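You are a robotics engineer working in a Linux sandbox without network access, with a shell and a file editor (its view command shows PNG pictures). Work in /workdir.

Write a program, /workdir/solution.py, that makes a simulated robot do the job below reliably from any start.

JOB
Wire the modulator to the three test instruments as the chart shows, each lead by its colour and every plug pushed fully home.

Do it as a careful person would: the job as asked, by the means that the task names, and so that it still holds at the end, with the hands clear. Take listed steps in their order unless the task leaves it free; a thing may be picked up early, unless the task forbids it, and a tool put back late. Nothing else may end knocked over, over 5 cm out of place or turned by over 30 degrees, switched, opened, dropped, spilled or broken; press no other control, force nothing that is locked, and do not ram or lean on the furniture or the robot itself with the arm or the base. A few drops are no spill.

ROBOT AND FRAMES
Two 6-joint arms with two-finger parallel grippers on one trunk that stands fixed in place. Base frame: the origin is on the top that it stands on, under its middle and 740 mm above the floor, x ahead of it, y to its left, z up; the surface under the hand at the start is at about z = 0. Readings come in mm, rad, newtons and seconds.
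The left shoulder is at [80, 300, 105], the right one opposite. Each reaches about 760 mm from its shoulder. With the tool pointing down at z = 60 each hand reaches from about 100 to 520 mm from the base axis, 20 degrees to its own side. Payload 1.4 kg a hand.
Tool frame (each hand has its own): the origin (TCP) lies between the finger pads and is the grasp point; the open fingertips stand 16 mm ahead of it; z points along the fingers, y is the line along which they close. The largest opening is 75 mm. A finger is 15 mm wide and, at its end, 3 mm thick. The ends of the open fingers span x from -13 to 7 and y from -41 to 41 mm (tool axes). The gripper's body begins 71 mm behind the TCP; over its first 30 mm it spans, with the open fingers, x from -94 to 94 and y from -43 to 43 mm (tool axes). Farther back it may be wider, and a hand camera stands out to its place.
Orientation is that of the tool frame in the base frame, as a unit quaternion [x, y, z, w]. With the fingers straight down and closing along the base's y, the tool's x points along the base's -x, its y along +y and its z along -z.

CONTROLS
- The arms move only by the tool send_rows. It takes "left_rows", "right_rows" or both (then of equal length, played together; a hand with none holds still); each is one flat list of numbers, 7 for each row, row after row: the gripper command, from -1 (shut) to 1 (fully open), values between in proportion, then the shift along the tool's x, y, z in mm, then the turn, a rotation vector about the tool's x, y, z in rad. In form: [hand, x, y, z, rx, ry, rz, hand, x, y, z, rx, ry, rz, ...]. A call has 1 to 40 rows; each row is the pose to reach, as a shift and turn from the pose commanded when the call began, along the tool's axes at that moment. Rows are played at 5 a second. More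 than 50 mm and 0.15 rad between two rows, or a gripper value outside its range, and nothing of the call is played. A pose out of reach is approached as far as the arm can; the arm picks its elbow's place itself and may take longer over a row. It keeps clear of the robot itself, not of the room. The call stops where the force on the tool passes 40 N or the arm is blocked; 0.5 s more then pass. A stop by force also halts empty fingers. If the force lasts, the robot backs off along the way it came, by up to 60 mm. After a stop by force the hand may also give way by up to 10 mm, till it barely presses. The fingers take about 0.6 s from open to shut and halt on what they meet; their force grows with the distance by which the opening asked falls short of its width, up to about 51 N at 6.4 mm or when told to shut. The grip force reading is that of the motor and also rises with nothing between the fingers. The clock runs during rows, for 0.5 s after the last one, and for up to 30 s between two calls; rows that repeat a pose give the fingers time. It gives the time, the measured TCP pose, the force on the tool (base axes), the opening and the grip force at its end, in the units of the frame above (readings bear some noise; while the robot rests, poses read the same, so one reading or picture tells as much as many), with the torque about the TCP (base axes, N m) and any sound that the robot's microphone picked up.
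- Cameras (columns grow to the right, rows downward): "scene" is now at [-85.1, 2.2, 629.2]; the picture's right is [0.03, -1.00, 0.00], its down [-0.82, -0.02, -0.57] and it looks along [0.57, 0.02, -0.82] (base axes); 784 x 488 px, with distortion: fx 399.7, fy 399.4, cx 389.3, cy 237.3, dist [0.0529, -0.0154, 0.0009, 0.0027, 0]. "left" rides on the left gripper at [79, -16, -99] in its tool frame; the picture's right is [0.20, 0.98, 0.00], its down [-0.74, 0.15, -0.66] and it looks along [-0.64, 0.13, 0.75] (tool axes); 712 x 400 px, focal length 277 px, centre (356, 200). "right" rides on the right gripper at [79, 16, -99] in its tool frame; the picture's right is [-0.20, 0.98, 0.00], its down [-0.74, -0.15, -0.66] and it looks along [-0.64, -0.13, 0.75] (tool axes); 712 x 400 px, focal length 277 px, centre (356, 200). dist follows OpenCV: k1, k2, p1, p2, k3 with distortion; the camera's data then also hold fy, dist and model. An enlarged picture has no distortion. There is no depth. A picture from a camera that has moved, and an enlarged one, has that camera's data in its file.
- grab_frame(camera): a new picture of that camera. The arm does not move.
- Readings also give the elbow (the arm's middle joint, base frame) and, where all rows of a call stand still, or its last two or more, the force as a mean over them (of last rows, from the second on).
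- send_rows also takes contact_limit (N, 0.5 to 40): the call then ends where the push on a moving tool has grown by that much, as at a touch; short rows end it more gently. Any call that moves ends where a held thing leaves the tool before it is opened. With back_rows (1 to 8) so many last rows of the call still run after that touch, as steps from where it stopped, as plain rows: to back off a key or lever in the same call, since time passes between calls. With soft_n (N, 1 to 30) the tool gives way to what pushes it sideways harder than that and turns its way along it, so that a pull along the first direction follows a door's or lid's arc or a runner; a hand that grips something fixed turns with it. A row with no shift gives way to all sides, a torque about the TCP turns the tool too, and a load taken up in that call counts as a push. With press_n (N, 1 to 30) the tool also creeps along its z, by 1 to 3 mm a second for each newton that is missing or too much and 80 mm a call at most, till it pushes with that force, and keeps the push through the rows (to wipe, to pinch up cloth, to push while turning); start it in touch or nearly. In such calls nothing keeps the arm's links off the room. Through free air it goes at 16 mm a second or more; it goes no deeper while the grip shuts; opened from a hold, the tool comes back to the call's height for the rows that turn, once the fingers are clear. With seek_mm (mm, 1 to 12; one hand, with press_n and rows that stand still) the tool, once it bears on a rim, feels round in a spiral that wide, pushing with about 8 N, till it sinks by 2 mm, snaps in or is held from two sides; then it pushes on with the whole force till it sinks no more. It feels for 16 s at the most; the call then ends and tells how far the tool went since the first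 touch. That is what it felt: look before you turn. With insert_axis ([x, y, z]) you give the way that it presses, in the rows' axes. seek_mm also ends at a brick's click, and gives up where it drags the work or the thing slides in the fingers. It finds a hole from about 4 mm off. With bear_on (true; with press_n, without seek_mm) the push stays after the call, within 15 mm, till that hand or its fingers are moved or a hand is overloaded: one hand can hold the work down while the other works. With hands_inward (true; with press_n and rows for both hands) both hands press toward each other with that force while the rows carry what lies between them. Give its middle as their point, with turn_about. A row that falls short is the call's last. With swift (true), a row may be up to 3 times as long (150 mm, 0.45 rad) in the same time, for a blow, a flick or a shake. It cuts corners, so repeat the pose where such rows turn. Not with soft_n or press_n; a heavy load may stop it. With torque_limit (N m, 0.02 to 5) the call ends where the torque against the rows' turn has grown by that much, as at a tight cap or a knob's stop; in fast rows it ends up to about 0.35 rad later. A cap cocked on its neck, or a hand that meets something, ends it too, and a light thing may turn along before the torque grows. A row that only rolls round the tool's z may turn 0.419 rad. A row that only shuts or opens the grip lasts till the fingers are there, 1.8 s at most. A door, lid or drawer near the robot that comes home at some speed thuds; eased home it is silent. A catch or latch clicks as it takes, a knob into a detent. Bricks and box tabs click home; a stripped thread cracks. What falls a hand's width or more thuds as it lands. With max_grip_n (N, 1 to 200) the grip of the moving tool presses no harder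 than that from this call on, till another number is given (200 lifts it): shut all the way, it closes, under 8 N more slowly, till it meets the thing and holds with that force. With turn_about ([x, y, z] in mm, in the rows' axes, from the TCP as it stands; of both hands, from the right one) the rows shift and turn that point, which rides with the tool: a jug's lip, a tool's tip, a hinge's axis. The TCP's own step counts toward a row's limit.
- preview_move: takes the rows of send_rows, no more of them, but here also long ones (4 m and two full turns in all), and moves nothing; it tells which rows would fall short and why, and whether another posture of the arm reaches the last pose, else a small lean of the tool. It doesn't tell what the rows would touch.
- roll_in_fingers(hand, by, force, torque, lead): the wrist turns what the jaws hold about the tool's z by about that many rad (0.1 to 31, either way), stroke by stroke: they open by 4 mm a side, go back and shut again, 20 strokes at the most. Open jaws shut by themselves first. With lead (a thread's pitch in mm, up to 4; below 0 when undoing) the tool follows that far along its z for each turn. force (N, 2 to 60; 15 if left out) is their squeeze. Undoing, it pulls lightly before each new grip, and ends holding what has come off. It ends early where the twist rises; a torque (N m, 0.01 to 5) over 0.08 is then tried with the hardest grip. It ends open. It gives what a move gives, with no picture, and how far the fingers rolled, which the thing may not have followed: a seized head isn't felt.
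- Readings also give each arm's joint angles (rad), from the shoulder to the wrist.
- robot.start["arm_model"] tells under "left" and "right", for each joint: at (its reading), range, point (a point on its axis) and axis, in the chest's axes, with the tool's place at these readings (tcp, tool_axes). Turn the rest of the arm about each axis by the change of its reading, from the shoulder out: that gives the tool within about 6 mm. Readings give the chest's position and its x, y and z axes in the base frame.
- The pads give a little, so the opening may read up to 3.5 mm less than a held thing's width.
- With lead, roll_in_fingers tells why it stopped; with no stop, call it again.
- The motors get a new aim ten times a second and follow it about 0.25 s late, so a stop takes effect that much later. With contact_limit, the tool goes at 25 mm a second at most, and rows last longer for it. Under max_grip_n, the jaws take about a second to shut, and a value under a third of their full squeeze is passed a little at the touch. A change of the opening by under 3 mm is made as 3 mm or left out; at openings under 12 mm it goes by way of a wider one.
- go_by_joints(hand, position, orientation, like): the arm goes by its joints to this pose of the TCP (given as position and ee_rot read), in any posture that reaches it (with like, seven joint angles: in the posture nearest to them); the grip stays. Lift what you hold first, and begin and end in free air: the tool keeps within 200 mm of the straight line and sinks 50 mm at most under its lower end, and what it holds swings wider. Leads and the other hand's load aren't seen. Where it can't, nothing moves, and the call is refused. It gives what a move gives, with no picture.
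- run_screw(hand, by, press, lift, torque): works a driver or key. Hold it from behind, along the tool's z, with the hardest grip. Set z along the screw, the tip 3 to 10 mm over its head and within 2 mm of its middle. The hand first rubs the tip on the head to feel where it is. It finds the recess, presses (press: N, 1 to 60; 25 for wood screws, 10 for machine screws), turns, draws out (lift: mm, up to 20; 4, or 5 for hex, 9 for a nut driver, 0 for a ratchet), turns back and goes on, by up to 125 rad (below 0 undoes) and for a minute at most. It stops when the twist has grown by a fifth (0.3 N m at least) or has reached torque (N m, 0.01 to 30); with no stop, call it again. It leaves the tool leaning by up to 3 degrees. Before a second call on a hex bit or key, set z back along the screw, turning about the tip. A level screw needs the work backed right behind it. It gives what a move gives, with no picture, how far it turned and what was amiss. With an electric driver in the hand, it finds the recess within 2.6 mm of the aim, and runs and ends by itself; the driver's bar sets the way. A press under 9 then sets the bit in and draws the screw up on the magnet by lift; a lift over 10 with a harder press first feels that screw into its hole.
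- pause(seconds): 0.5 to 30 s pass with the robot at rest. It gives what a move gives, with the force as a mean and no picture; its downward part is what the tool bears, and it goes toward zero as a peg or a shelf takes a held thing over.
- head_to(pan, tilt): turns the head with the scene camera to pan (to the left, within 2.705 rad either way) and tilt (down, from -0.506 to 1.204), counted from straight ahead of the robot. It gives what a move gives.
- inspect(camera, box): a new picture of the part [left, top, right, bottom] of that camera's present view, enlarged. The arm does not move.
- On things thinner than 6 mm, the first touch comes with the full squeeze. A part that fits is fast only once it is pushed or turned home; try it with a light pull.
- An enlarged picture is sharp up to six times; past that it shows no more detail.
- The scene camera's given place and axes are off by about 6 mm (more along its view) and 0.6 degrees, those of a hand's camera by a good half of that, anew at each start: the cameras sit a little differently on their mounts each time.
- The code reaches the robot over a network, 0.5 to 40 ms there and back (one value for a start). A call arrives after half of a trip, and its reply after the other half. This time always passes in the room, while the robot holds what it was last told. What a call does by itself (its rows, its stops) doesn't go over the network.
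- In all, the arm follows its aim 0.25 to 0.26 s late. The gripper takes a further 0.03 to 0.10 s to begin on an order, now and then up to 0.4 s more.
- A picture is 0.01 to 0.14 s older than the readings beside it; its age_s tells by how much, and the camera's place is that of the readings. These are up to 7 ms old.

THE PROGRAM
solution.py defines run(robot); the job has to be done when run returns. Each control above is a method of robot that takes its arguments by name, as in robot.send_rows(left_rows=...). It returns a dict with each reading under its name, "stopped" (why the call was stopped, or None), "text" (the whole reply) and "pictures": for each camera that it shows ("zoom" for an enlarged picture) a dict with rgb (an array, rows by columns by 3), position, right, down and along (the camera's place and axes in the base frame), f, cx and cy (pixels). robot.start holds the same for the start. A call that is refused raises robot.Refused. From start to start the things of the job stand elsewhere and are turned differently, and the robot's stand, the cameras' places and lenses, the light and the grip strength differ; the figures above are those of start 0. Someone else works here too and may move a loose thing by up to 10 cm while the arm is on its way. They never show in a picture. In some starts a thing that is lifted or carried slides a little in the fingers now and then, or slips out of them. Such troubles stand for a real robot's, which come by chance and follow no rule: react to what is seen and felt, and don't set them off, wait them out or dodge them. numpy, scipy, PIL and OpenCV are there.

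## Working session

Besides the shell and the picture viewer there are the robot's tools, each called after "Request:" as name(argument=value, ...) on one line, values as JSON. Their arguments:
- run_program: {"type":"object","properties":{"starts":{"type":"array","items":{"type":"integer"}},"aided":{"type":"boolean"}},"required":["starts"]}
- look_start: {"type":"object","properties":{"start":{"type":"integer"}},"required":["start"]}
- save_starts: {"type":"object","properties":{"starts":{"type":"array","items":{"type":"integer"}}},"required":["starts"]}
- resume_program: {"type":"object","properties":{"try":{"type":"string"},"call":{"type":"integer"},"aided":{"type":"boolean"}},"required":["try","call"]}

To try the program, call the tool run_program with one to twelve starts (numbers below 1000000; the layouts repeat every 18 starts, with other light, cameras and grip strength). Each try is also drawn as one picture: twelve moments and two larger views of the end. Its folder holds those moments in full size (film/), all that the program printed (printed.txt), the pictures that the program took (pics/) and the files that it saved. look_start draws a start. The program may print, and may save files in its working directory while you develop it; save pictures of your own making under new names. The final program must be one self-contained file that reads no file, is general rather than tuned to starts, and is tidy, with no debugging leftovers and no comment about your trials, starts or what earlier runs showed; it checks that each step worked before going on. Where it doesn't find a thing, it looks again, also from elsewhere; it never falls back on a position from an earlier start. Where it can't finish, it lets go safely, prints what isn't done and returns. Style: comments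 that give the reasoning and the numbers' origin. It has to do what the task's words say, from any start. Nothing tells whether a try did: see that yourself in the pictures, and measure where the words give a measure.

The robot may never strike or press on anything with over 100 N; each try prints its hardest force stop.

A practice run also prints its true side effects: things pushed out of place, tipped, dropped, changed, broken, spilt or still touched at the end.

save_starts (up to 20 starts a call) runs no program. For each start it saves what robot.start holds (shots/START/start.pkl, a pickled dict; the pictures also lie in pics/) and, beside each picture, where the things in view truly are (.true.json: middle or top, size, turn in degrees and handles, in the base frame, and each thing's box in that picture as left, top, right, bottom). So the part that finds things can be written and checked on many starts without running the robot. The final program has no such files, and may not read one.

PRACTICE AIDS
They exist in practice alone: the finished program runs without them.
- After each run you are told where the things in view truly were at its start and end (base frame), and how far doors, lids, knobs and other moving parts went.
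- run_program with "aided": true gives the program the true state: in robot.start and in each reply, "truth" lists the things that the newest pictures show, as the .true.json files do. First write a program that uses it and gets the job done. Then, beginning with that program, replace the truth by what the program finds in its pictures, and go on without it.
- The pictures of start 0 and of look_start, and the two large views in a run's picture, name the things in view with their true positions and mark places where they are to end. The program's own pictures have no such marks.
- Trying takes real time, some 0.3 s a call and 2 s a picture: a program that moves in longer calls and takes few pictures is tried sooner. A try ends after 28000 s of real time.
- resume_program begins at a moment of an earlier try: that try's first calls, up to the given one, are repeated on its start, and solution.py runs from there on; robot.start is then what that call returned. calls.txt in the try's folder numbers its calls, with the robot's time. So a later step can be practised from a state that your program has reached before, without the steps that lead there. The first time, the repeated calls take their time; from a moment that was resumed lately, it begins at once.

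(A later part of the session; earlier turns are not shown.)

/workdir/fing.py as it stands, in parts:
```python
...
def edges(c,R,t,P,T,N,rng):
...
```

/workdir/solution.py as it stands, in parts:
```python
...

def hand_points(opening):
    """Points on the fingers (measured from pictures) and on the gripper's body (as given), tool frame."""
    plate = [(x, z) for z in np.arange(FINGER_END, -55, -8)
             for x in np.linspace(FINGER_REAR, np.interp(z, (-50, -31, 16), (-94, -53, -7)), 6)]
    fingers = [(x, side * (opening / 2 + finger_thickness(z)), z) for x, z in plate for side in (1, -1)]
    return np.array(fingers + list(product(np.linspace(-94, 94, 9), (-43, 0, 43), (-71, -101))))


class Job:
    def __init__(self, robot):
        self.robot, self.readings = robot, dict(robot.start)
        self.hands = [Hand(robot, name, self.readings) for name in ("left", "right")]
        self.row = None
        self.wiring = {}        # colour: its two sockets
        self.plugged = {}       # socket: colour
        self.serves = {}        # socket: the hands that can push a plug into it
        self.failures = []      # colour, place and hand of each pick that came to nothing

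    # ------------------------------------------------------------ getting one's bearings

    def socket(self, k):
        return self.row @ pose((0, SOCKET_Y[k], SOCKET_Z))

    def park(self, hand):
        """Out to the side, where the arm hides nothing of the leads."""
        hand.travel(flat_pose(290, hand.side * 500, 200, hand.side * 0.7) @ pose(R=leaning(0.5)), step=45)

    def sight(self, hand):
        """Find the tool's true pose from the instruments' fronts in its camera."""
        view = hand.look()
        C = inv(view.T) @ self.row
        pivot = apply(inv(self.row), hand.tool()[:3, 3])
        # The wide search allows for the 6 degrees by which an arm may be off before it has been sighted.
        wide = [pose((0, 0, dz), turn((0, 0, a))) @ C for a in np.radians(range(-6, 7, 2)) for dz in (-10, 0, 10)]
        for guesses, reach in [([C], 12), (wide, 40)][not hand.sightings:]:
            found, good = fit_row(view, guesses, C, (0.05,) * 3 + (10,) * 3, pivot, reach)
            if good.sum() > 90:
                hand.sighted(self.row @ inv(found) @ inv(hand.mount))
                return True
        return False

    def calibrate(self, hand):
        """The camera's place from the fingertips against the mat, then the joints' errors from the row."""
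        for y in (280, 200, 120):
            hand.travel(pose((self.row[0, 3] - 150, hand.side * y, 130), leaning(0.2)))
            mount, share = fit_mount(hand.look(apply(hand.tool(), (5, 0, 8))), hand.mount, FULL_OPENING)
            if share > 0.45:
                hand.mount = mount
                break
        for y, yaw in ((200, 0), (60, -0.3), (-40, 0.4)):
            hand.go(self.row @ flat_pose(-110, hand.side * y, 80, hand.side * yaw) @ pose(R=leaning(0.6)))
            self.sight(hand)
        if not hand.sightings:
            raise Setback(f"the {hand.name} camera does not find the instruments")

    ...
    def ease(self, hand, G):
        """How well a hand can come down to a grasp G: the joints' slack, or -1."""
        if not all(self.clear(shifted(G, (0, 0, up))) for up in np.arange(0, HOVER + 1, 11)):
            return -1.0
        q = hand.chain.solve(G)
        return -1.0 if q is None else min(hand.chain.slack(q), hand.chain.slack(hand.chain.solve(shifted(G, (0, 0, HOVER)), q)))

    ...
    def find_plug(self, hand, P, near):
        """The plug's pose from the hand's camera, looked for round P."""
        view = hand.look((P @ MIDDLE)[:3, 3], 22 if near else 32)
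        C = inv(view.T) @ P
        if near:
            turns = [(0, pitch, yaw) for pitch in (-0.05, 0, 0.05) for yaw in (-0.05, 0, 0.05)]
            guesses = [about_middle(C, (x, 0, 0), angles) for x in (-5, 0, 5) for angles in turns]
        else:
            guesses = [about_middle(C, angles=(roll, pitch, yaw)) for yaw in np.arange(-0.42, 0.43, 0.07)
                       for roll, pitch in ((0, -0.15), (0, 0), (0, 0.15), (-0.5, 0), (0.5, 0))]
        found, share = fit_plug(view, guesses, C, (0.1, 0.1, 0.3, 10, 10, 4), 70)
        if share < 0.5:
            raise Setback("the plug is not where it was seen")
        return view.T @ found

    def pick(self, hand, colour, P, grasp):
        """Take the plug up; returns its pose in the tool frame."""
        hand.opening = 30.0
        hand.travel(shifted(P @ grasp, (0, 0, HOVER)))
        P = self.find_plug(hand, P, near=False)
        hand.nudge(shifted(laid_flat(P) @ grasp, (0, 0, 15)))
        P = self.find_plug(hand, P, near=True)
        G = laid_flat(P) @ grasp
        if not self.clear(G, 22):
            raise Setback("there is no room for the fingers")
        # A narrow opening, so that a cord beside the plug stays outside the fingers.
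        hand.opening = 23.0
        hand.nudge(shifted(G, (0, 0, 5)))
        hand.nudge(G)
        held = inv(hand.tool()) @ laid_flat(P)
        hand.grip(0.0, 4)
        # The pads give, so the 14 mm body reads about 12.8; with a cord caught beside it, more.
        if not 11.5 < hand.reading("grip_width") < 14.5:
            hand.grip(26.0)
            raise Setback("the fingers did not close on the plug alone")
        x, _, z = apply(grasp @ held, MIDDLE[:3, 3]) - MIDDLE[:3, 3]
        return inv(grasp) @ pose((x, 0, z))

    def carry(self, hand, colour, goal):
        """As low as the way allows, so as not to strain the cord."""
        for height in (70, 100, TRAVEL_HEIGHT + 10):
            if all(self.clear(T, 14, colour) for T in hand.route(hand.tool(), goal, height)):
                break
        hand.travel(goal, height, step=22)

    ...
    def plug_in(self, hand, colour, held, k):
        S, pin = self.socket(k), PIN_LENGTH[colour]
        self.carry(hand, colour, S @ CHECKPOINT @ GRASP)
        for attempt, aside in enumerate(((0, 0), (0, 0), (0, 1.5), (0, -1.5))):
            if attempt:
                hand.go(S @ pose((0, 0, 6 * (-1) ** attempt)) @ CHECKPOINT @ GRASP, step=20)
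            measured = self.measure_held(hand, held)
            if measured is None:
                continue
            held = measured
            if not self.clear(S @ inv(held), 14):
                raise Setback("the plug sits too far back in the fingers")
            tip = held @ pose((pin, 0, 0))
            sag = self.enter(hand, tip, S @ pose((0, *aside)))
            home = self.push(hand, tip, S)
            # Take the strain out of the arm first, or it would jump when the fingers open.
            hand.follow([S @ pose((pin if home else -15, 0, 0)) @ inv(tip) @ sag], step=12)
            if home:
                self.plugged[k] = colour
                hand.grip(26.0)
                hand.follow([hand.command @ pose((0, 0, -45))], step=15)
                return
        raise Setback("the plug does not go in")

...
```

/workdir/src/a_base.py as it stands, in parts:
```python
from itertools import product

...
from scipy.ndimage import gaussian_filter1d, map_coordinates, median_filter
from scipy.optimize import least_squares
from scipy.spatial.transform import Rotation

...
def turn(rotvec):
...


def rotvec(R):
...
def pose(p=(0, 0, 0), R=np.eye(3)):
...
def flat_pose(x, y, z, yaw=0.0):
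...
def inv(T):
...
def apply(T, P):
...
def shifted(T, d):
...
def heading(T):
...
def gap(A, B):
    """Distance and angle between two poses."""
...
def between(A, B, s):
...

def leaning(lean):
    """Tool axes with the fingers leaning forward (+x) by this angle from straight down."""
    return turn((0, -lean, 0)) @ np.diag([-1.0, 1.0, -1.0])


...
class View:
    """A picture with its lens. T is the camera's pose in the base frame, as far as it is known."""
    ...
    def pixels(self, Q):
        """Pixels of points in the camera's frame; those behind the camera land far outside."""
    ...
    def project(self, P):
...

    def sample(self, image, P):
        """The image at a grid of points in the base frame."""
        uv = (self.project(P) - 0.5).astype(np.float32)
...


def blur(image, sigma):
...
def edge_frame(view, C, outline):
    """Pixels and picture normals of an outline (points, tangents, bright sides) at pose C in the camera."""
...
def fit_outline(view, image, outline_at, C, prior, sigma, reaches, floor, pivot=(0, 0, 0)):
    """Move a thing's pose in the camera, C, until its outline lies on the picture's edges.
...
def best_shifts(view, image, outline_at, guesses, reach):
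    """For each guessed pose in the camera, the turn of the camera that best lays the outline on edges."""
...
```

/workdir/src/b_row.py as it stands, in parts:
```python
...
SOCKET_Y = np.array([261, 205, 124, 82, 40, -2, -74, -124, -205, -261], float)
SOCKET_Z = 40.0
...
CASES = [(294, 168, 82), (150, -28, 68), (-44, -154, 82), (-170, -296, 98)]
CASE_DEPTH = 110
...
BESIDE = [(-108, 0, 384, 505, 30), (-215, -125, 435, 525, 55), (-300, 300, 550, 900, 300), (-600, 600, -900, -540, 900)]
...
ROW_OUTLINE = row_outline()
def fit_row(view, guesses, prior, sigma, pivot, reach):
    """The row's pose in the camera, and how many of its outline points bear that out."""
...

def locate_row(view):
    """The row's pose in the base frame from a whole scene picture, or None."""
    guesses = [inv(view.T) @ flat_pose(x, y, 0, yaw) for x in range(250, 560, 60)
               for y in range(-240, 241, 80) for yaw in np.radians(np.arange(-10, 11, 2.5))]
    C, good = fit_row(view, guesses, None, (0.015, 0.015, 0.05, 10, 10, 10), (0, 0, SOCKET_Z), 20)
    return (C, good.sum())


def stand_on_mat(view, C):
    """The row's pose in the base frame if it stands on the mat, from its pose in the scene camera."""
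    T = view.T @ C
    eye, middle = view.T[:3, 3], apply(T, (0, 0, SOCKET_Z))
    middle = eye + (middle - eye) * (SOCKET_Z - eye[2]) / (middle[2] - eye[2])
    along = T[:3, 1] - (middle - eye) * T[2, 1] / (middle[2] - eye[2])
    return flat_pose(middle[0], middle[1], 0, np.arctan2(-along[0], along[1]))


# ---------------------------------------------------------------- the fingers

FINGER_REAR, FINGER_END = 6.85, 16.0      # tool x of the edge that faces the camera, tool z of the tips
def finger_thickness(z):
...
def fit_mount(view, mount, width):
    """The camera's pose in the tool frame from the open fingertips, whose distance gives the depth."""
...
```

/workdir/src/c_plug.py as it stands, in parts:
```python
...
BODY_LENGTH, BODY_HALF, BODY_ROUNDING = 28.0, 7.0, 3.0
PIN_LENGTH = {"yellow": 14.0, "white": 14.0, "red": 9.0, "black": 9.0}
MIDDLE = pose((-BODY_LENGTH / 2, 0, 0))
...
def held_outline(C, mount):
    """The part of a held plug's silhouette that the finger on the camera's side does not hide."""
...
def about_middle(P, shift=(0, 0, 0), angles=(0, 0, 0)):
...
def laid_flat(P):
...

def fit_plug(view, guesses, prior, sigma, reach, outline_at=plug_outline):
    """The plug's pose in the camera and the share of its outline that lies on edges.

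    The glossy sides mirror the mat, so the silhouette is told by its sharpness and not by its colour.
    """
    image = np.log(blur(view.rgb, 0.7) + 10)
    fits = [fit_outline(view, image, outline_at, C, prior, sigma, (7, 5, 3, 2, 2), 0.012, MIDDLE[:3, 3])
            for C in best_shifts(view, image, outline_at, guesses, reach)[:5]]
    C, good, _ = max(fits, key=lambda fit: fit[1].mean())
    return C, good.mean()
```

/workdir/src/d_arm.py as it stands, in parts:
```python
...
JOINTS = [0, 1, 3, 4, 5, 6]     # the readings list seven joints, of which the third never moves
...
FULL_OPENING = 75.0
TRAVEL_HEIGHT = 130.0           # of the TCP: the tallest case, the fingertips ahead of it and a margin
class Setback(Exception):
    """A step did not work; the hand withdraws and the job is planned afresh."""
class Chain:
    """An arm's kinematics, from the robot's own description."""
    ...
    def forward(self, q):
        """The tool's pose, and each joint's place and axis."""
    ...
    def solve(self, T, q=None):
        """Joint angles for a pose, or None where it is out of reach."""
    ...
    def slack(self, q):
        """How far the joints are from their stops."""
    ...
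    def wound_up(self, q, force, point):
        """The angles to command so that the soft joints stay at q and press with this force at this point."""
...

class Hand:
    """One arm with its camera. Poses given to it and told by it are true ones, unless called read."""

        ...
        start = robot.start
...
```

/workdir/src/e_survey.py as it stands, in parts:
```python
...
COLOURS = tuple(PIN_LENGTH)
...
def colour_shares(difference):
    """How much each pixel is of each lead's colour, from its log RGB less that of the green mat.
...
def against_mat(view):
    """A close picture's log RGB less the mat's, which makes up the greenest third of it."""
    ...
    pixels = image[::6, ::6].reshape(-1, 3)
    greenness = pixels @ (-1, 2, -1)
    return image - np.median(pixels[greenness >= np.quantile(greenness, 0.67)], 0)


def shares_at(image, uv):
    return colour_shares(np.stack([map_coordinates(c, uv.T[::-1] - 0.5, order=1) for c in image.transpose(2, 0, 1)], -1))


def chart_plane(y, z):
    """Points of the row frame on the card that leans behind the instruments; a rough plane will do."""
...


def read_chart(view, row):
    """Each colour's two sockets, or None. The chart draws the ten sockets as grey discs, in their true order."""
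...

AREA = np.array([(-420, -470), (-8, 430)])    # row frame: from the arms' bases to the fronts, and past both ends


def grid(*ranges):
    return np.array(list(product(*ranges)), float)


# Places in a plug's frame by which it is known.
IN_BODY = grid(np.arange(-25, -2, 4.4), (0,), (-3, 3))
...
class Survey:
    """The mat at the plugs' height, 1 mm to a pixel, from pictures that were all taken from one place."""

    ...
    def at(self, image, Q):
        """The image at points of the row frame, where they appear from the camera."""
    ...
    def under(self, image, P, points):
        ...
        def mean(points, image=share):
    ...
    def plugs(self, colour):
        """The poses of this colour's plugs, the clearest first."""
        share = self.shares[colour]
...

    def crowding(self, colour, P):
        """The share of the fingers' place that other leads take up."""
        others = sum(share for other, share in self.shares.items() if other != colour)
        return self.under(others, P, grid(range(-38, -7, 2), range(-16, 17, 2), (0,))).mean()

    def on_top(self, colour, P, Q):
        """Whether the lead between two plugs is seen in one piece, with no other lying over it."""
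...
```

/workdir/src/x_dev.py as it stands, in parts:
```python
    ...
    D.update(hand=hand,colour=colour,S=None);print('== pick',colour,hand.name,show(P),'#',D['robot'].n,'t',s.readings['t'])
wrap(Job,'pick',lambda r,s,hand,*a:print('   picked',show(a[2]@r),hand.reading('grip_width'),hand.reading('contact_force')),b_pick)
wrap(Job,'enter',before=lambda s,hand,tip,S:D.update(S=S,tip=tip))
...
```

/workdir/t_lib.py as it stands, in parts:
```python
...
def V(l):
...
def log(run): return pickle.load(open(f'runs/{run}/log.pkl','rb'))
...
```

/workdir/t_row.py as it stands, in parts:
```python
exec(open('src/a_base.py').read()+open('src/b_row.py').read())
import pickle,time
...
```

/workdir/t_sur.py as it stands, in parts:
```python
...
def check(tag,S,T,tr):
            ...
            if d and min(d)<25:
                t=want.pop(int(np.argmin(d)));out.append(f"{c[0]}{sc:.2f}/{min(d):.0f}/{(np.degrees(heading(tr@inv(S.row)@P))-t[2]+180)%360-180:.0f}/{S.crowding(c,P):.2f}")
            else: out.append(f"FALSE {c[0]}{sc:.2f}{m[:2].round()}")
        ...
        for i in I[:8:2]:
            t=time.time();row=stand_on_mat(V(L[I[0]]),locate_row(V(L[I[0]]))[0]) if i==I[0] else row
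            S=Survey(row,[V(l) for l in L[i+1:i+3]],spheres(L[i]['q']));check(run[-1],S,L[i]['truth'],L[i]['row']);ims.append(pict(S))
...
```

```bash
cd /workdir; python3 - <<'E'
s=open('src/e_survey.py').read()
s=s.replace("greenness = pixels @ (-1, 2, -1)","greenness = pixels[:, 1] - pixels[:, [0, 2]].max(1)")
a=s.index('def shares_at');b=s.index('def chart_plane')
s=s[:a]+'''def pixels_at(image, uv):
    return np.stack([map_coordinates(channel, uv.T[::-1] - 0.5, order=1, mode="nearest") for channel in image.transpose(2, 0, 1)], -1)


'''+s[b:]
s=s.replace('''        """The poses of this colour's plugs, the clearest first."""''','''        """How clear each of this colour's plugs is and its pose, the clearest first."""''')
s+='''
    def cord_at(self, colour, k):
        """How plainly a cord of this colour comes out of socket k."""
        points = grid((-46, -50, -54), SOCKET_Y[k] + np.arange(-8, 9), (SOCKET_Z - 2,))
        return self.at(self.shares[colour], points).reshape(3, -1).max(1).mean()
'''
open('src/e_survey.py','w').write(s)

s=open('src/c_plug.py').read()
a=s.index('def fit_plug')
s=s[:a]+'''def fit_plug(view, guesses, prior, sigma, reach, outline_at=plug_outline):
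    """Possible poses of the plug in the camera, best first, each with the share of its outline that lies on edges.

    The glossy sides mirror the mat, so the silhouette is told by its sharpness and not by its colour.
    """
    image = np.log(blur(view.rgb, 0.7) + 10)
    fits = [fit_outline(view, image, outline_at, C, prior, sigma, (7, 5, 3, 2, 2), 0.012, MIDDLE[:3, 3])
            for C in best_shifts(view, image, outline_at, guesses, reach)[:8]]
    return sorted(((C, good.mean()) for C, good, _ in fits), key=lambda fit: -fit[1])
'''
open('src/c_plug.py','w').write(s)

s=open('src/b_row.py').read()
a=s.index('def locate_row');b=s.index('# ---------------------------------------------------------------- the fingers')
s=s[:a]+'''def locate_row(view):
    """The row's pose in the base frame from a whole scene picture, or None."""
    guesses = [inv(view.T) @ flat_pose(x, y, 0, yaw) for x in range(250, 560, 60)
               for y in range(-240, 241, 80) for yaw in np.radians(np.arange(-10, 11, 2.5))]
    C, good = fit_row(view, guesses, None, (0.015, 0.015, 0.05, 10, 10, 10), (0, 0, SOCKET_Z), 20)
    if good.mean() < 0.55:
        return None
    # One picture tells distance poorly, so the row is slid along the line of sight until it stands on the mat.
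    T = view.T @ C
    eye, middle = view.T[:3, 3], apply(T, (0, 0, SOCKET_Z))
    middle = eye + (middle - eye) * (SOCKET_Z - eye[2]) / (middle[2] - eye[2])
    along = T[:3, 1] - (middle - eye) * T[2, 1] / (middle[2] - eye[2])
    return flat_pose(middle[0], middle[1], 0, np.arctan2(-along[0], along[1]))


'''+s[b:]
open('src/b_row.py','w').write(s)

s=open('src/a_base.py').read()
s=s.replace('from itertools import product','from collections import namedtuple\nfrom itertools import islice, product')
s=s.replace('from scipy.optimize import least_squares\n','')
s=s.replace('''    def sample(self, image, P):''','''    def box_round(self, uv):
        """The smallest part of the picture, of its own shape, that holds these pixels; sharp to six times."""
        low, high = np.clip(uv.min(0), 0, self.size), np.clip(uv.max(0), 0, self.size)
        half = max(((high - low) / self.size).max(), 1 / 6) * self.size / 2
        middle = np.clip((low + high) / 2, half, self.size - half)
        return [int(round(v)) for v in (*(middle - half), *(middle + half))]

    def sample(self, image, P):''')
s=s.replace('''def leaning(lean):''','''def grid(*ranges):
    return np.array(list(product(*ranges)), float)


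def leaning(lean):''')
open('src/a_base.py','w').write(s)
s=open('src/e_survey.py').read()
s=s.replace('''def grid(*ranges):
    return np.array(list(product(*ranges)), float)


''','').replace('''past both ends


# Places''','''past both ends
# Places''')
open('src/e_survey.py','w').write(s)

s=open('src/d_arm.py').read()
a=s.index('class Hand:')
s=s[:a]+'''def hand_points(opening):
    """Points on the fingers (measured from pictures), the gripper's body (as given) and the wrist; tool frame."""
    plate = [(x, z) for z in np.arange(FINGER_END, -55, -8)
             for x in np.linspace(FINGER_REAR, np.interp(z, (-50, -31, 16), (-94, -53, -7)), 6)]
    fingers = [(x, side * (opening / 2 + finger_thickness(z)), z) for x, z in plate for side in (1, -1)]
    return np.r_[fingers, grid(np.linspace(-94, 94, 9), (-43, 0, 43), (-71, -101)), grid((-90, 5), (-50, 50), (-170, -280))]


class Hand:
    """One arm with its camera. Poses given to it and told by it are true ones, unless called read."""

    def __init__(self, robot, name, readings):
        self.robot, self.name, self.readings = robot, name, readings
        self.side = 1 if name == "left" else -1
        self.other = None
        start = robot.start
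        chest = pose(start["chest position"], Rotation.from_matrix(np.array(start["chest axes"]).T).as_matrix())
        self.chain = Chain(start["arm_model"][name], chest)
        self.lens = View(start["pictures"][name])
        self.mount = inv(self.read()) @ self.lens.T
        self.command = self.read()
        self.opening = FULL_OPENING
        self.snaps = 0
        self.sightings = []
        self.offsets = np.zeros(9)          # six joints' zero errors and a shift of the whole arm
        self.rest = np.zeros(3), np.eye(4)  # where it was last sighted, and what the offsets left unexplained there

    # ------------------------------------------------------------ where it is

    def reading(self, key):
        return np.array(self.readings[f"{self.name}_{key}"], float)

    def read(self):
        return pose(self.reading("position"), Rotation.from_quat(self.reading("ee_rot")).as_matrix())

    def joints(self):
        return self.reading("joint angles")[JOINTS]

    def error(self, q):
        """The true tool pose in the frame of the read one, at these read angles."""
        read = self.chain.forward(q)[0]
        true = shifted(self.chain.forward(q + self.offsets[:6])[0], self.offsets[6:])
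        place, rest = self.rest
        return inv(read) @ true @ between(np.eye(4), rest, np.exp(-np.sum((read[:3, 3] - place) ** 2) / 150 ** 2))

    def tool(self):
        return self.read() @ self.error(self.joints())

    def as_read(self, T):
        """What the readings will say when the tool is truly at T."""
        q = self.chain.solve(T)
        return T @ inv(self.error(self.joints() if q is None else q - self.offsets[:6]))

    def sighted(self, true):
        """Learn from a true pose that the camera found: joint errors for everywhere, the rest for near here."""
        q, here = self.joints(), self.chain.forward(self.joints())[0][:3, 3]
        self.rest = here, np.eye(4)
        if all(np.linalg.norm(here - place) > 30 for place, _, _ in self.sightings[-1:]):
            now, (_, points, axes) = self.tool(), self.chain.forward(q + self.offsets[:6])
            # Least squares, with sightings good to 2 mm and 0.01 rad and errors of some 0.02 rad and 8 mm.
            A = np.block([[np.cross(axes, now[:3, 3] - points).T / 2, np.eye(3) / 2], [axes.T / 0.01, np.zeros((3, 3))]])
            miss = np.r_[(true[:3, 3] - now[:3, 3]) / 2, rotvec(true[:3, :3] @ now[:3, :3].T) / 0.01]
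            self.sightings.append((here, A.T @ A, A.T @ (miss + A @ self.offsets)))
            _, normal, right = (sum(part) for part in zip(*self.sightings))
            self.offsets = np.linalg.solve(normal + np.diag([0.02 ** -2] * 6 + [8 ** -2] * 3), right)
        self.rest = here, inv(self.tool()) @ true

    def spheres(self):
        """Middles and radii of balls that cover the arm."""
        T = self.tool()
        base, shoulder, elbow, wrist = self.chain.forward(self.joints() + self.offsets[:6])[1][:4] + self.offsets[6:]
        line = [base * (1, 1, 0), shoulder, elbow, wrist, apply(T, (-40, 0, -100))]
        return ([(p, 52) for a, b in zip(line, line[1:]) for p in np.linspace(a, b, 6)]
                + [(p, 10) for p in apply(T, hand_points(self.opening)[:108:3])])

    # ------------------------------------------------------------ moving

    def rows(self, poses):
        steps = [inv(self.command) @ T for T in poses]
        grip = 2 * self.opening / FULL_OPENING - 1
        return {f"{self.name}_rows": [float(v) for D in steps for v in (grip, *D[:3, 3], *rotvec(D[:3, :3]))]}

    def send(self, poses):
        """Play read poses as rows."""
        for first in range(0, len(poses), 40):
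            part = poses[first:first + 40]
            try:
                reply = self.robot.send_rows(**self.rows(part))
            except self.robot.Refused as refusal:
                raise Setback(f"move refused: {refusal}")
            self.readings.update(reply)
            self.snaps += "snap" in reply["text"]
            self.command = part[-1]
            # A row that falls short ends the call too, but is told in the text alone.
            if reply["stopped"] or "out of reach" in reply["text"]:
                # The robot then commands the measured pose, after a stop that of both hands.
                self.readings.update(self.robot.pause(seconds=0.5))
                for hand in (self, self.other) if reply["stopped"] else (self,):
                    hand.command = hand.read()
                raise Setback(reply["stopped"] or "out of reach")

    def follow(self, poses, step=30.0):
        """Go through read poses in straight lines, easing in and out."""
        poses = [self.command] + list(poses)
        lengths = [max(d / step, a / min(0.004 * step, 0.13), 1e-6) for d, a in map(gap, poses, poses[1:])]
        marks = np.r_[0, np.cumsum(lengths)]
        count = int(np.ceil(marks[-1] + min(1.5, marks[-1] / 2)))
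        speed = np.minimum(1, (0.5 + np.minimum(np.arange(count), np.arange(count)[::-1])) / 1.5)
        rows = []
        for s in np.cumsum(speed) / speed.sum() * marks[-1]:
            k = min(np.searchsorted(marks, s, "right"), len(lengths)) - 1
            rows.append(between(poses[k], poses[k + 1], (s - marks[k]) / lengths[k]))
        self.send(rows + [poses[-1]])

    def go(self, *poses, step=30.0):
        self.follow([self.as_read(T) for T in poses], step)

    def route(self, start, goal, height=TRAVEL_HEIGHT):
        """Up to this height, across, and down. Across goes by the joints, so that it stays in reach."""
        ends = []
        for T in (start, goal):
            raised = (shifted(T, (0, 0, up)) for up in np.linspace(max(0, height - T[2, 3]), 0, 5))
            ends.append(next((q for q in map(self.chain.solve, raised) if q is not None), self.joints()))
        across = [self.chain.forward(q)[0] for q in np.linspace(*ends, 13)]
        floors = np.linspace(min(across[0][2, 3], height), min(across[-1][2, 3], height), 13)
        return [shifted(T, (0, 0, max(0, floor - T[2, 3]))) for T, floor in zip(across, floors)] + [goal]

    def travel(self, goal, height=TRAVEL_HEIGHT, step=40.0):
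        goal = self.as_read(goal)
        for _ in range(2):
            self.follow(self.route(self.command, goal, height), step)
            distance, angle = gap(self.read(), goal)
            if distance < 22 and angle < 0.1:
                return
            # That is more than sag explains, so the robot's command is not the one reckoned here.
            self.command = self.read()
        raise Setback("the arm does not get to its place")

    def reaches(self, *poses):
        """Whether the arm can travel to the first pose and go on to the others without meeting the robot."""
        poses = [self.as_read(T) for T in poses]
        try:
            reply = self.robot.preview_move(**self.rows(self.route(self.command, poses[0]) + poses[1:]))
        except self.robot.Refused:
            return False
        return "short" not in reply["text"]

    def nudge(self, T, gain=1.0, extra=np.eye(4)):
        """Add what is missing to the command, so that sag and friction are made up for."""
        now = self.tool()
        self.follow([self.command @ inv(now) @ between(now, T, gain) @ extra], step=15)

    def wind_up(self, force, point):
        """The change of command that presses with this much more force at a point."""
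        q = self.joints()
        return inv(self.chain.forward(q)[0]) @ self.chain.forward(self.chain.wound_up(q, force, point))[0]

    def grip(self, opening):
        self.opening = opening
        self.send([self.command] * (3 if opening else 4))

    def look(self, at=None, radius=30.0):
        """A picture; with at, one enlarged to this radius round that point."""
        camera = self.tool() @ self.mount
        if at is None:
            picture = self.robot.grab_frame(camera=self.name)["pictures"][self.name]
        else:
            Q = apply(inv(camera), at)
            half = radius * self.lens.f[0] / max(Q[2], 30)
            box = self.lens.box_round(self.lens.pixels(Q) + [[-half], [half]])
            picture = self.robot.inspect(camera=self.name, box=box)["pictures"]["zoom"]
        view = View(picture)
        view.T = camera
        return view
'''
open('src/d_arm.py','w').write(s)
E
cat > src/f_job.py <<'E'


# ---------------------------------------------------------------- the job

def grasp_pose(lean, flip, x, z):
    """The tool in a plug's frame, with the fingertips' middle at x and their lowest corner at z."""
    return flat_pose(x, 0, z + FINGER_REAR * np.sin(lean), flip) @ pose(R=leaning(lean)) @ pose((0, 0, -FINGER_END))


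# For plugging in. The fingers are broad plates: upright they would meet the cases' top edges before
# the plug is home, and leaning much more the hand's camera would meet the mat.
GRASP = grasp_pose(np.radians(40), 0, -19.7, -6.6)
# For laying a plug elsewhere. The tips stay 3 to 5 mm up, above most of a cord that lies beside it.
SHIFTING_GRASPS = [grasp_pose(lean, flip, x, z) for x, z in ((-14, -4), (-9, -2), (-19, -2))
                   for lean in (0.25, 0, 0.6) for flip in (0, np.pi)]
HOVER = 55.0            # the highest place from which the hand's camera still sees the plug
# The held plug is measured here (socket frame): nose down, so that bare mat lies behind its outline.
CHECKPOINT = pose((-70, 0, -8), turn((0, 0.55, 0)))
RELEASE_OPENING = 26.0  # lets go of the 14 mm body and stays clear of the next plug, 42 mm away
MIN_SLACK = 0.1         # rad: covers the joints' zero errors and sag
MAX_PUSH = 31.0         # N: the firmest plugs need 30, and one more step stays under the robot's stop at 40
CORD_REACH = 340.0      # from a socket to the lead's other plug: the cord's 420 mm less its bends
MAX_MOVES = 32

Plug = namedtuple("Plug", "colour pose clarity")
Move = namedtuple("Move", "plug hand grasp socket spot")    # to a socket, or else to a spot on the mat


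class Job:
    def __init__(self, robot):
        self.robot, self.readings = robot, dict(robot.start)
        self.hands = left, right = [Hand(robot, name, self.readings) for name in ("left", "right")]
        left.other, right.other = right, left
        self.scene = None       # the scene camera's whole picture
        self.row = None
        self.wiring = None      # colour: its two sockets
        self.serves = {}        # socket: the hands that can push a plug into it
        self.plugged = {}       # socket: colour
        self.failures = []      # the moves that came to nothing

    # ------------------------------------------------------------ getting one's bearings

    def socket(self, k):
        return self.row @ pose((0, SOCKET_Y[k], SOCKET_Z))

    def park(self, hand):
        """High and drawn back, where the arm hides least of the mat."""
        hand.travel(flat_pose(255, hand.side * 355, 250, hand.side * 0.27) @ pose(R=leaning(0.55)), step=45)

    def turn_head(self, pan, tilt):
        self.readings.update(self.robot.head_to(pan=pan, tilt=tilt))
        self.scene = View(self.robot.grab_frame(camera="scene")["pictures"]["scene"])

    def enlarge(self, points):
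        """A scene picture of these points of the row frame."""
        box = self.scene.box_round(self.scene.project(apply(self.row, points)))
        return View(self.robot.inspect(camera="scene", box=box)["pictures"]["zoom"])

    def sight(self, hand):
        """Find the tool's true pose from the instruments' fronts in its camera."""
        view = hand.look()
        C = inv(view.T) @ self.row
        pivot = apply(inv(self.row), hand.tool()[:3, 3])
        # The wide search allows for the 6 degrees by which an arm may be off before it has been sighted.
        wide = [pose((0, 0, dz), turn((0, 0, a))) @ C for a in np.radians(range(-6, 7, 2)) for dz in (-10, 0, 10)]
        for guesses, reach in [([C], 12), (wide, 40)][not hand.sightings:]:
            found, good = fit_row(view, guesses, C, (0.05,) * 3 + (10,) * 3, pivot, reach)
            if good.sum() > 90:
                hand.sighted(self.row @ inv(found) @ inv(hand.mount))
                return True
        return False

    def calibrate(self, hand):
        """The camera's place from the fingertips against the mat, then the joints' errors from the row."""
        for y in (190, 130, 70):
            hand.travel(flat_pose(min(self.row[0, 3] - 125, 300), hand.side * y, 130, -hand.side * 0.3) @ pose(R=leaning(0.1)))
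            mount, share = fit_mount(hand.look(apply(hand.tool(), (5, 0, 8)), 32), hand.mount, FULL_OPENING)
            if share > 0.45:
                hand.mount = mount
                break
        for y, yaw in ((170, 0), (60, -0.3), (-40, 0.4), (120, 0.2), (0, 0)):
            T = self.row @ flat_pose(-100, hand.side * y, 80, hand.side * yaw) @ pose(R=leaning(0.6))
            if len(hand.sightings) < 3 and hand.reaches(T):
                hand.go(T)
                self.sight(hand)
        if not hand.sightings:
            raise Setback(f"the {hand.name} camera does not find the instruments")

    def prepare(self):
        for hand in self.hands:
            self.park(hand)
        for pan, tilt in ((0, 0.95), (0.2, 0.85), (-0.2, 0.85), (0, 0.75)):
            self.turn_head(pan, tilt)
            self.row = locate_row(self.scene)
            if self.row is not None:
                self.wiring = read_chart(self.enlarge(chart_plane(*grid((-260, 260), (80, 240)).T)), self.row)
            if self.wiring:
                break
        else:
            raise Setback("the instruments and their chart are not to be seen")
        for hand in self.hands:
            self.calibrate(hand)
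            self.park(hand)
        for k in sum(self.wiring.values(), ()):
            self.serves[k] = [hand for hand in self.hands if self.can_serve(hand, k)]

    def surveys(self):
        """Looks at the mat: from the head, then also at its edges, then with the hands round their own bases."""
        def survey(views):
            return Survey(self.row, views, sum((hand.spheres() for hand in self.hands), [(np.zeros(3), 65)]))

        (near, right), (far, left) = AREA
        base = -self.row[0, 3]
        yield survey([self.enlarge(grid((base + 90, far), sides, (0,))) for sides in ((-400, 10), (-10, 390))])
        self.turn_head(0, 1.15)
        views = [self.enlarge(grid(ends, (y - 160, y + 160), (0,))) for ends in ((near, near / 2), (near / 2, far))
                 for y in (right + 150, 0, left - 150)]
        self.turn_head(0, 0.95)
        yield survey(views)
        for yaw, hand in product((0.2, -0.8, -1.6), self.hands):
            T = pose(hand.chain.points[0] * (1, 1, 0), turn((0, 0, hand.side * yaw))) @ pose((240, 0, 170), leaning(0.15))
            if hand.reaches(T):
                hand.travel(T)
                seen = survey([hand.look()])
                self.park(hand)
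                yield seen

    # ------------------------------------------------------------ planning

    def clear(self, T, opening=30.0, load=np.zeros((0, 3))):
        """Whether the hand at T, and these points that it carries, keep off everything that stands on the bench."""
        boxes = [(0, CASE_DEPTH, right, left, top) for left, right, top in CASES] + BESIDE
        boxes += [(-45, 0, SOCKET_Y[k] - 8, SOCKET_Y[k] + 8, SOCKET_Z + 8) for k in self.plugged]
        x0, x1, y0, y1, top = (np.array(boxes) + 4 * np.array((-1, 1, -1, 1, 1))).T
        x, y, z = apply(inv(self.row) @ T, np.r_[hand_points(opening), load]).T[..., None]
        return not ((x > x0) & (x < x1) & (y > y0) & (y < y1) & (z < top)).any()

    def ease(self, hand, G):
        """How well a hand can come down to a grasp G: the joints' slack, or -1."""
        q = hand.chain.solve(G) if self.clear(G) else None
        return -1.0 if q is None else min(hand.chain.slack(q), hand.chain.slack(hand.chain.solve(shifted(G, (0, 0, HOVER)), q)))

    def comes_down(self, hand, G):
        """Whether the robot's own body leaves room for a grasp that may turn out 8 mm from G."""
        return hand.reaches(shifted(G, (0, 0, HOVER)), G, *(shifted(G, d) for d in grid((-8, 8), (-8, 8), (0,))))

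    def can_serve(self, hand, k):
        S, chain = self.socket(k), hand.chain
        poses = [S @ P @ GRASP for P in (CHECKPOINT, pose((-45, 0, 0)), np.eye(4))]
        postures = [chain.solve(T) for T in poses]
        if postures[-1] is not None:
            postures.append(chain.wound_up(postures[-1], MAX_PUSH * S[:3, 0], S[:3, 3]))
        return min(map(chain.slack, postures)) > MIN_SLACK and hand.reaches(*poses)

    def open_sockets(self, colour):
        return [k for k in self.wiring[colour] if k not in self.plugged]

    def failed(self, plug):
        """The moves that came to nothing with this plug where it lies now."""
        return [move for move in self.failures
                if move.plug.colour == plug.colour and gap(move.plug.pose @ MIDDLE, plug.pose @ MIDDLE)[0] < 25]

    def loose_plugs(self, survey):
        plugs = []
        for colour in COLOURS:
            found = [Plug(colour, P, clarity) for clarity, P in survey.plugs(colour)]
            # More clear plugs on the mat than open sockets: one has come out again.
            taken = [(survey.cord_at(colour, k), k) for k in self.wiring[colour] if k in self.plugged]
            if sum(plug.clarity > 0.65 for plug in found) > 2 - len(taken) and taken and min(taken)[0] < 0.2:
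                del self.plugged[min(taken)[1]]
            found.sort(key=lambda plug: 0.15 * len(self.failed(plug)) - plug.clarity)
            plugs += [plug for plug in found[:len(self.open_sockets(colour))] if len(self.failed(plug)) < 6]
        return plugs

    def direct_moves(self, plug, partner):
        """The ways to take a plug from where it lies to a socket, each with its merit."""
        sockets, failed = self.open_sockets(plug.colour), self.failed(plug)
        if sum(move.socket is not None for move in failed) >= 2:
            return
        for hand in self.hands:
            ease = self.ease(hand, plug.pose @ GRASP)
            for k in sockets:
                if ease > MIN_SLACK and hand in self.serves[k]:
                    # The ends keep their sides, so that the lead is not twisted. The nearer hand is the more exact.
                    lies_left = plug.pose[1, 3] > partner.pose[1, 3] if partner else np.sin(heading(plug.pose)) > 0
                    twisted = len(sockets) == 2 and lies_left != (k == min(sockets))
                    reach = np.linalg.norm(plug.pose[:2, 3] - hand.chain.points[0, :2])
                    merit = min(ease, 0.4) - 0.9 * twisted - reach / 1500 - 0.5 * sum(move.hand is hand for move in failed)
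                    yield merit, Move(plug, hand, GRASP, k, None)

    def spots(self, survey, plug):
        """Bare places from which the plug could go straight to a socket, those that ask least of the cord first."""
        sockets = self.open_sockets(plug.colour)
        anchors = [self.socket(k) for k in self.wiring[plug.colour] if k in self.plugged]
        options = []
        for x, y, yaw in grid(range(-230, -60, 20), range(-275, 276, 25), np.radians(range(-90, 91, 18))):
            spot = self.row @ flat_pose(x, y, BODY_HALF, yaw) @ inv(MIDDLE)
            distance, angle = gap(spot, plug.pose)
            if distance > 35 and spot[0, 3] > 170 and all(gap(spot, S)[0] < CORD_REACH for S in anchors):
                room = survey.under(survey.room, spot, grid((-30, -14, 5), (0,), (0,))).min()
                options.append((distance / 130 + angle + max(0, 28 - room) / 5, spot))
        for _, spot in sorted(options, key=lambda option: option[0]):
            # The cord may turn the plug a little when it is let go.
            hands = [hand for hand in self.hands if any(hand in self.serves[k] for k in sockets) and all(
                self.ease(hand, about_middle(spot, angles=(0, 0, yaw)) @ GRASP) > 2 * MIN_SLACK for yaw in (0, -0.3, 0.3))]
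            if any(self.comes_down(hand, spot @ GRASP) for hand in hands):
                yield spot

    def shifting_move(self, survey, plug):
        """A way to lay a plug where it can be taken for plugging in, or None."""
        def merit(hand, grasp):
            again = sum(move.hand is hand and np.allclose(move.grasp[:3, 3], grasp[:3, 3], atol=3) for move in self.failed(plug))
            x = apply(grasp, (0, 0, FINGER_END))[0]
            return min(self.ease(hand, plug.pose @ grasp), 0.3) - 0.1 * again - survey.crowding(plug.colour, plug.pose, x)

        ways = [(hand, grasp) for grasp in SHIFTING_GRASPS for hand in self.hands if self.ease(hand, plug.pose @ grasp) > MIN_SLACK / 2]
        ways = [way for way in sorted(ways, key=lambda way: -round(merit(*way), 1)) if self.comes_down(way[0], plug.pose @ way[1])]
        for spot in islice(self.spots(survey, plug), 25 if ways else 0):
            for hand, grasp in ways:
                if self.ease(hand, spot @ grasp) > MIN_SLACK:
                    # The wrist must not take the long way round, which would wind the cord on the fingers.
                    route = hand.route(plug.pose @ grasp, spot @ grasp, 0)
                    swing = np.ptp(np.unwrap([heading(T @ inv(grasp)) for T in route]))
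                    if swing < 3.3 and self.comes_down(hand, spot @ grasp):
                        return Move(plug, hand, grasp, None, spot)
        return None

    def best_move(self, survey):
        plugs, options = self.loose_plugs(survey), []
        for plug in plugs:
            partner = next((other for other in plugs if other.colour == plug.colour and other is not plug), None)
            # A lead is finished before the next is begun. One that lies on top goes first, or it would be hooked,
            # and so do plugs near the fronts, before loops of cord come to lie on them.
            merit = 2.0 * (len(self.open_sockets(plug.colour)) == 1) + apply(inv(self.row), plug.pose[:3, 3])[0] / 400
            merit += 0.8 * bool(partner and survey.on_top(plug.colour, plug.pose, partner.pose))
            merit -= 3 * max(0, 0.7 - plug.clarity) + 0.7 * len(self.failed(plug))
            crowding = survey.crowding(plug.colour, plug.pose, apply(GRASP, (0, 0, FINGER_END))[0])
            options += [(merit + more - 10 * max(0, crowding - 0.06), plug, move) for more, move in self.direct_moves(plug, partner)]
            options.append((merit - 1.4, plug, None))
        for _, plug, move in sorted(options, key=lambda option: -option[0]):
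            if move is None:
                move = self.shifting_move(survey, plug)
            elif not self.comes_down(move.hand, plug.pose @ GRASP):
                continue
            if move:
                return move
        return None

    # ------------------------------------------------------------ picking up and putting down

    def find_plug(self, hand, colour, P, near):
        """The plug's pose from the hand's camera, looked for round P, and more widely if it is not there."""
        for radius, reach, span in ((22, 70, 0.05), (30, 90, 0.3)) if near else ((34, 80, 0.3), (55, 140, 0.7)):
            view = hand.look((P @ MIDDLE)[:3, 3], radius)
            C = inv(view.T) @ P
            if span < 0.1:
                guesses = [about_middle(C, (x, 0, 0), (0, pitch, yaw)) for x, pitch, yaw in grid((-5, 0, 5), *[(-span, 0, span)] * 2)]
            else:
                guesses = [about_middle(C, angles=(roll, pitch, yaw)) for yaw in np.linspace(-span, span, 9 if span < 0.5 else 15)
                           for roll, pitch in ((0, -0.15), (0, 0), (0, 0.15), (-0.5, 0), (0.5, 0))]
            image = against_mat(view)
            for found, share in fit_plug(view, guesses, C, (0.1, 0.1, 0.3, 10, 10, 4), reach):
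                inside = pixels_at(image, view.pixels(apply(found, grid(range(-26, -1, 4), (-4, 0, 4), (-4, 0, 4)))))
                shares = {name: part.mean() for name, part in colour_shares(inside).items()}
                if share > 0.38 and shares[colour] > 0.3 and max(shares, key=shares.get) == colour:
                    return view.T @ found
        raise Setback("the plug is not where it was seen")

    def holds_plug(self, hand):
        """The pads give, so the 14 mm body reads about 12.8; with a cord caught beside it, more."""
        return not hand.opening and 11.5 < hand.reading("grip_width") < 14.5

    def pick(self, move):
        """Take the plug up; returns where it lay."""
        (colour, P, _), hand, grasp = move[:3]
        hand.opening = 30.0
        hand.travel(shifted(P @ grasp, (0, 0, HOVER)))
        P = self.find_plug(hand, colour, P, near=False)
        if not self.clear(laid_flat(P) @ grasp, 22):
            raise Setback("there is no room for the fingers")
        hand.nudge(shifted(laid_flat(P) @ grasp, (0, 0, 15)))
        P = laid_flat(self.find_plug(hand, colour, P, near=True))
        # A narrow opening, so that a cord beside the plug stays outside the fingers.
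        hand.opening = 23.0
        hand.nudge(shifted(P @ grasp, (0, 0, 5)))
        hand.nudge(P @ grasp)
        hand.grip(0.0)
        if not self.holds_plug(hand):
            hand.grip(RELEASE_OPENING)
            raise Setback("the fingers did not close on the plug alone")
        return P

    def carry(self, move, goal):
        """As low as the way allows, so as not to strain the cord."""
        hand, load = move.hand, apply(inv(move.grasp), grid((-40, 0, PIN_LENGTH[move.plug.colour]), (0,), (-9, 7)))
        for height in (70, 100, TRAVEL_HEIGHT + 10):
            if all(self.clear(T, 14, load) for T in hand.route(hand.tool(), goal, height)):
                break
        hand.travel(goal, height, step=22)
        if not self.holds_plug(hand):
            raise Setback("the plug has slipped")

    def put_down(self, move, P):
        self.carry(move, shifted(P @ move.grasp, (0, 0, 12)))
        move.hand.nudge(shifted(P @ move.grasp, (0, 0, 1)))
        move.hand.grip(RELEASE_OPENING)

    # ------------------------------------------------------------ plugging in

    def measure_held(self, hand, held):
        """The plug's pose in the tool frame and whether that is sure. The fingers fix its y, its roll and its yaw."""
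        view = hand.look(apply(hand.tool() @ held, MIDDLE[:3, 3]), 18)
        C, image = inv(hand.mount) @ held, against_mat(view)
        guesses = [about_middle(C, (x, 0, 0), (0, pitch, 0)) for x in range(-8, 9, 4) for pitch in np.arange(-0.3, 0.31, 0.05)]
        fits = fit_plug(view, guesses, C, (0.01, 0.1, 0.005, 3, 0.1, 3), 70, lambda C: held_outline(C, hand.mount))
        for found, share in fits:
            # The crease between its top and its back can pass for the outline, but has no mat above it.
            outline = held_outline(found, hand.mount)
            uv, inward = edge_frame(view, found, outline)
            above = pixels_at(image, (uv - 8 * inward)[(outline[0][:, 2] > 5) & (np.abs(outline[0][:, 1]) < 5)])
            if share > max(0.38, fits[0][1] - 0.15) and np.sum(np.ptp(above, axis=1) < 0.13) > len(above) / 2:
                return hand.mount @ found, True
        return hand.mount @ fits[0][0] if fits[0][1] > 0.45 else held, False

    def plug_in(self, move):
        hand, S = move.hand, self.socket(move.socket)
        held = inv(GRASP)
        self.carry(move, S @ CHECKPOINT @ GRASP)
        # A second and a third try aim a little off, in case the pin is not quite where it is measured.
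        for attempt, aside in enumerate((0, 1.3, -1.3)):
            for step, (x, y) in enumerate(((0, 0), (-12, 12), (-12, -12))):
                if attempt or step:
                    hand.go(S @ pose((x, y, 0)) @ CHECKPOINT @ GRASP, step=20)
                measured, sure = self.measure_held(hand, held)
                if sure:
                    break
            held = measured
            if not self.holds_plug(hand) or not self.clear(S @ inv(held), 14) or gap(GRASP @ held, np.eye(4))[1] > 0.33:
                raise Setback("the plug sits badly in the fingers")
            if Insertion(hand, S @ pose((0, 0, aside)), held, PIN_LENGTH[move.plug.colour], self.sight).run():
                self.plugged[move.socket] = move.plug.colour
                hand.grip(RELEASE_OPENING)
                hand.follow([hand.command @ pose((0, 0, -45))], step=15)
                return
        raise Setback("the plug does not go in")

    # ------------------------------------------------------------ the whole

    def withdraw(self, move, lay):
        """After a setback: back away from the fronts, and lay a held plug down where it was taken."""
        hand = move.hand
        try:
            ahead = apply(inv(self.row), hand.tool()[:3, 3])[0] + 75
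            if lay is not None and ahead > 0:
                hand.follow([shifted(hand.command, -ahead * self.row[:3, 0])], step=10)
            if self.holds_plug(hand):
                self.put_down(move, lay)
        except Setback as setback:
            print(f"While withdrawing: {setback}")
        if not hand.opening:
            hand.grip(RELEASE_OPENING)

    def make(self, move):
        lay = None
        try:
            lay = self.pick(move)
            if move.socket is None:
                self.put_down(move, move.spot)
            else:
                self.plug_in(move)
        except Setback as setback:
            print(f"The {move.plug.colour} plug: {setback}")
            self.failures.append(move)
            self.withdraw(move, lay)
        self.park(move.hand)

    def work(self):
        self.prepare()
        for _ in range(MAX_MOVES):
            move = None
            for survey in self.surveys():
                move = self.best_move(survey)
                if move or len(self.plugged) == len(self.serves):
                    break
            if not move:
                return
            self.make(move)
E
cat > src/e_insert.py <<'E'


# ---------------------------------------------------------------- one plug into one socket

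MAX_PUSH = 31.0     # N: the firmest plugs need 30, and one more step stays under the robot's stop at 40
FORCE_STEP = 4.0


class Insertion:
    """One try. S is the socket's pose, held the plug's in the tool frame, and sight finds the tool's true pose."""

    def __init__(self, hand, S, held, pin, sight):
        self.hand, self.S, self.pin, self.sight = hand, S, pin, sight
        self.tip = held @ pose((pin, 0, 0))
        self.sag = np.eye(4)

    def place(self):
        """The pin's tip in the socket's frame."""
        return (inv(self.S) @ self.hand.tool() @ self.tip)[:3, 3]

    def aim(self, depth, y=0.0, z=0.0):
        return self.S @ pose((depth, y, z)) @ inv(self.tip)

    def steer(self, depth, gain):
        self.hand.nudge(self.aim(depth), gain)
        self.sight(self.hand)
        return self.place()

    def enter(self):
        """Bring the pin to the hole and on until it bears, steering by the camera."""
        self.hand.go(self.aim(-30), self.aim(-16), step=20)
        self.sight(self.hand)
        for depth in (-9, -6, -5, -5, -5):
            now = self.steer(depth, 0.85)
            if depth > -7 and np.hypot(*now[1:]) < 0.8:
                break
        self.sag = inv(self.hand.tool()) @ self.hand.command
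        # The arm is so soft that a command 5 mm beyond a touch presses with only 2 or 3 N.
        behind = 0.0
        for _ in range(10):
            before, now = now, self.steer(now[0] + 4, 0.75)
            behind = max(0.0, behind + 3 - (now[0] - before[0]))
            if behind > 4.5:
                break

    def push(self):
        """Push straight, harder step by step; returns whether the plug snapped home."""
        hand, along = self.hand, self.S[:3, 0]
        snaps, line = hand.snaps, self.place()
        before = line[0]
        for _ in range(14):
            now = self.place()
            # A pin beside the hole skids over the front; one that has gone on is held by the hole.
            skids = np.hypot(*(now - line)[1:]) > (4.5 if now[0] - line[0] < 4 else 9)
            if hand.snaps > snaps or skids or -hand.reading("contact_force") @ along > MAX_PUSH:
                break
            try:
                hand.nudge(self.aim(2 * now[0] - before, *line[1:]), 0.7, hand.wind_up(FORCE_STEP * along, self.S[:3, 3]))
            except Setback:
                break
            before = now[0]
        return hand.snaps > snaps

    def relax(self, depth):
        """Take the strain out of the arm, which would otherwise jump when the fingers open."""
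        self.hand.follow([self.aim(depth) @ self.sag], step=12)

    def comes_away(self):
        """Try the plug with a light pull."""
        start = self.place()[0]
        for _ in range(3):
            self.hand.nudge(self.aim(start - 4), 0.7, self.hand.wind_up(-0.75 * FORCE_STEP * self.S[:3, 0], self.S[:3, 3]))
            if self.place()[0] < start - 6:
                return True
        return False

    def run(self):
        """Whether the plug is home. If it is not, the pin is clear of the front again."""
        self.enter()
        for _ in range(3):
            if self.push():
                break
            depth = np.clip(self.place()[0] - 4, 0, self.pin)   # the hand gives by about 4 mm under the push
            self.relax(depth)
            if self.comes_away():
                self.relax(-18)
                return False
            # No snap, yet the socket holds it: it is pushed again, and what three full pushes don't move is home.
            self.relax(depth)
        self.relax(self.pin)
        return True
E
python3 - <<'E'
s=open('src/f_job.py').read()
s=s.replace("MAX_PUSH = 31.0         # N: the firmest plugs need 30, and one more step stays under the robot's stop at 40\n","")
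open('src/f_job.py','w').write(s)
s=open('src/e_survey.py').read()
s=s.replace('''    def crowding(self, colour, P):
        """The share of the fingers' place that other leads take up."""''','''    def crowding(self, colour, P, x):
        """The share that other leads take up of the place for fingers at x along this plug."""''').replace("grid(range(-38, -7, 2), range(-16, 17, 2), (0,))","grid(x + np.arange(-12, 13, 2), range(-16, 17, 2), (0,))")
open('src/e_survey.py','w').write(s)
s=open('t_sur.py').read().replace('S.crowding(c,P)','S.crowding(c,P,-20)').replace('stand_on_mat(V(L[I[0]]),locate_row(V(L[I[0]]))[0])','locate_row(V(L[I[0]]))')
open('t_sur.py','w').write(s)
E
cat > src/z_run.py <<'E'


def run(robot):
    job = Job(robot)
    try:
        job.work()
    except (Setback, robot.Refused) as trouble:
        print(f"Stopping: {trouble}")
        job.let_go()
    job.report()
E
cat >> src/f_job.py <<'E'

    def let_go(self):
        """Open both hands and take them out of the way, as far as that can be done."""
        for hand in self.hands:
            try:
                hand.grip(max(hand.opening, RELEASE_OPENING))
                self.park(hand)
            except Setback as setback:
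                print(f"The {hand.name} hand stays where it is: {setback}")

    def report(self):
        if not self.wiring:
            print("Not done: no lead is plugged in.")
        for colour in self.wiring or ():
            missing = [k + 1 for k in self.open_sockets(colour)]
            print(f"Not done: no {colour} plug in socket {missing}, counted from the left." if missing else f"The {colour} lead is in.")
E
python3 t_sur.py | head -3; python3 -c "
exec(open('t_lib.py').read());print(len(ROW_OUTLINE[0]),GRASP[:3,3],len(hand_points(20)),hand_points(20)[107:109])"
```

```text
{'yellow': (0, 3), 'white': (1, 2), 'red': (4, 7), 'black': (5, 8)}
0 y0.92/1/-0/0.02 y0.85/1/1/0.00 u w0.84/1/1/0.01 w0.83/0/1/0.03 T r0.96/4/-1/0.00 r0.89/1/1/0.00 T b0.96/1/-1/0.00 b0.85/2/4/0.00 FALSE b0.28[ 302. -144.] FALSE b0.27[ 295. -100.] FALSE b0.20[291. -73.]
0 w0.86/1/3/0.01 w0.83/1/2/0.03 T r0.97/2/-0/0.00 r0.94/1/1/0.00 u b0.97/2/-2/0.00 b0.86/2/3/0.00 FALSE b0.31[312. -79.] FALSE b0.30[321.  -9.] FALSE b0.25[322.  19.] FALSE b0.22[301. 100.]
536 [-30.    0.   10.1] 170 [[-89.7 -23.9 -48. ]
 [-94.  -43.  -71. ]]
```

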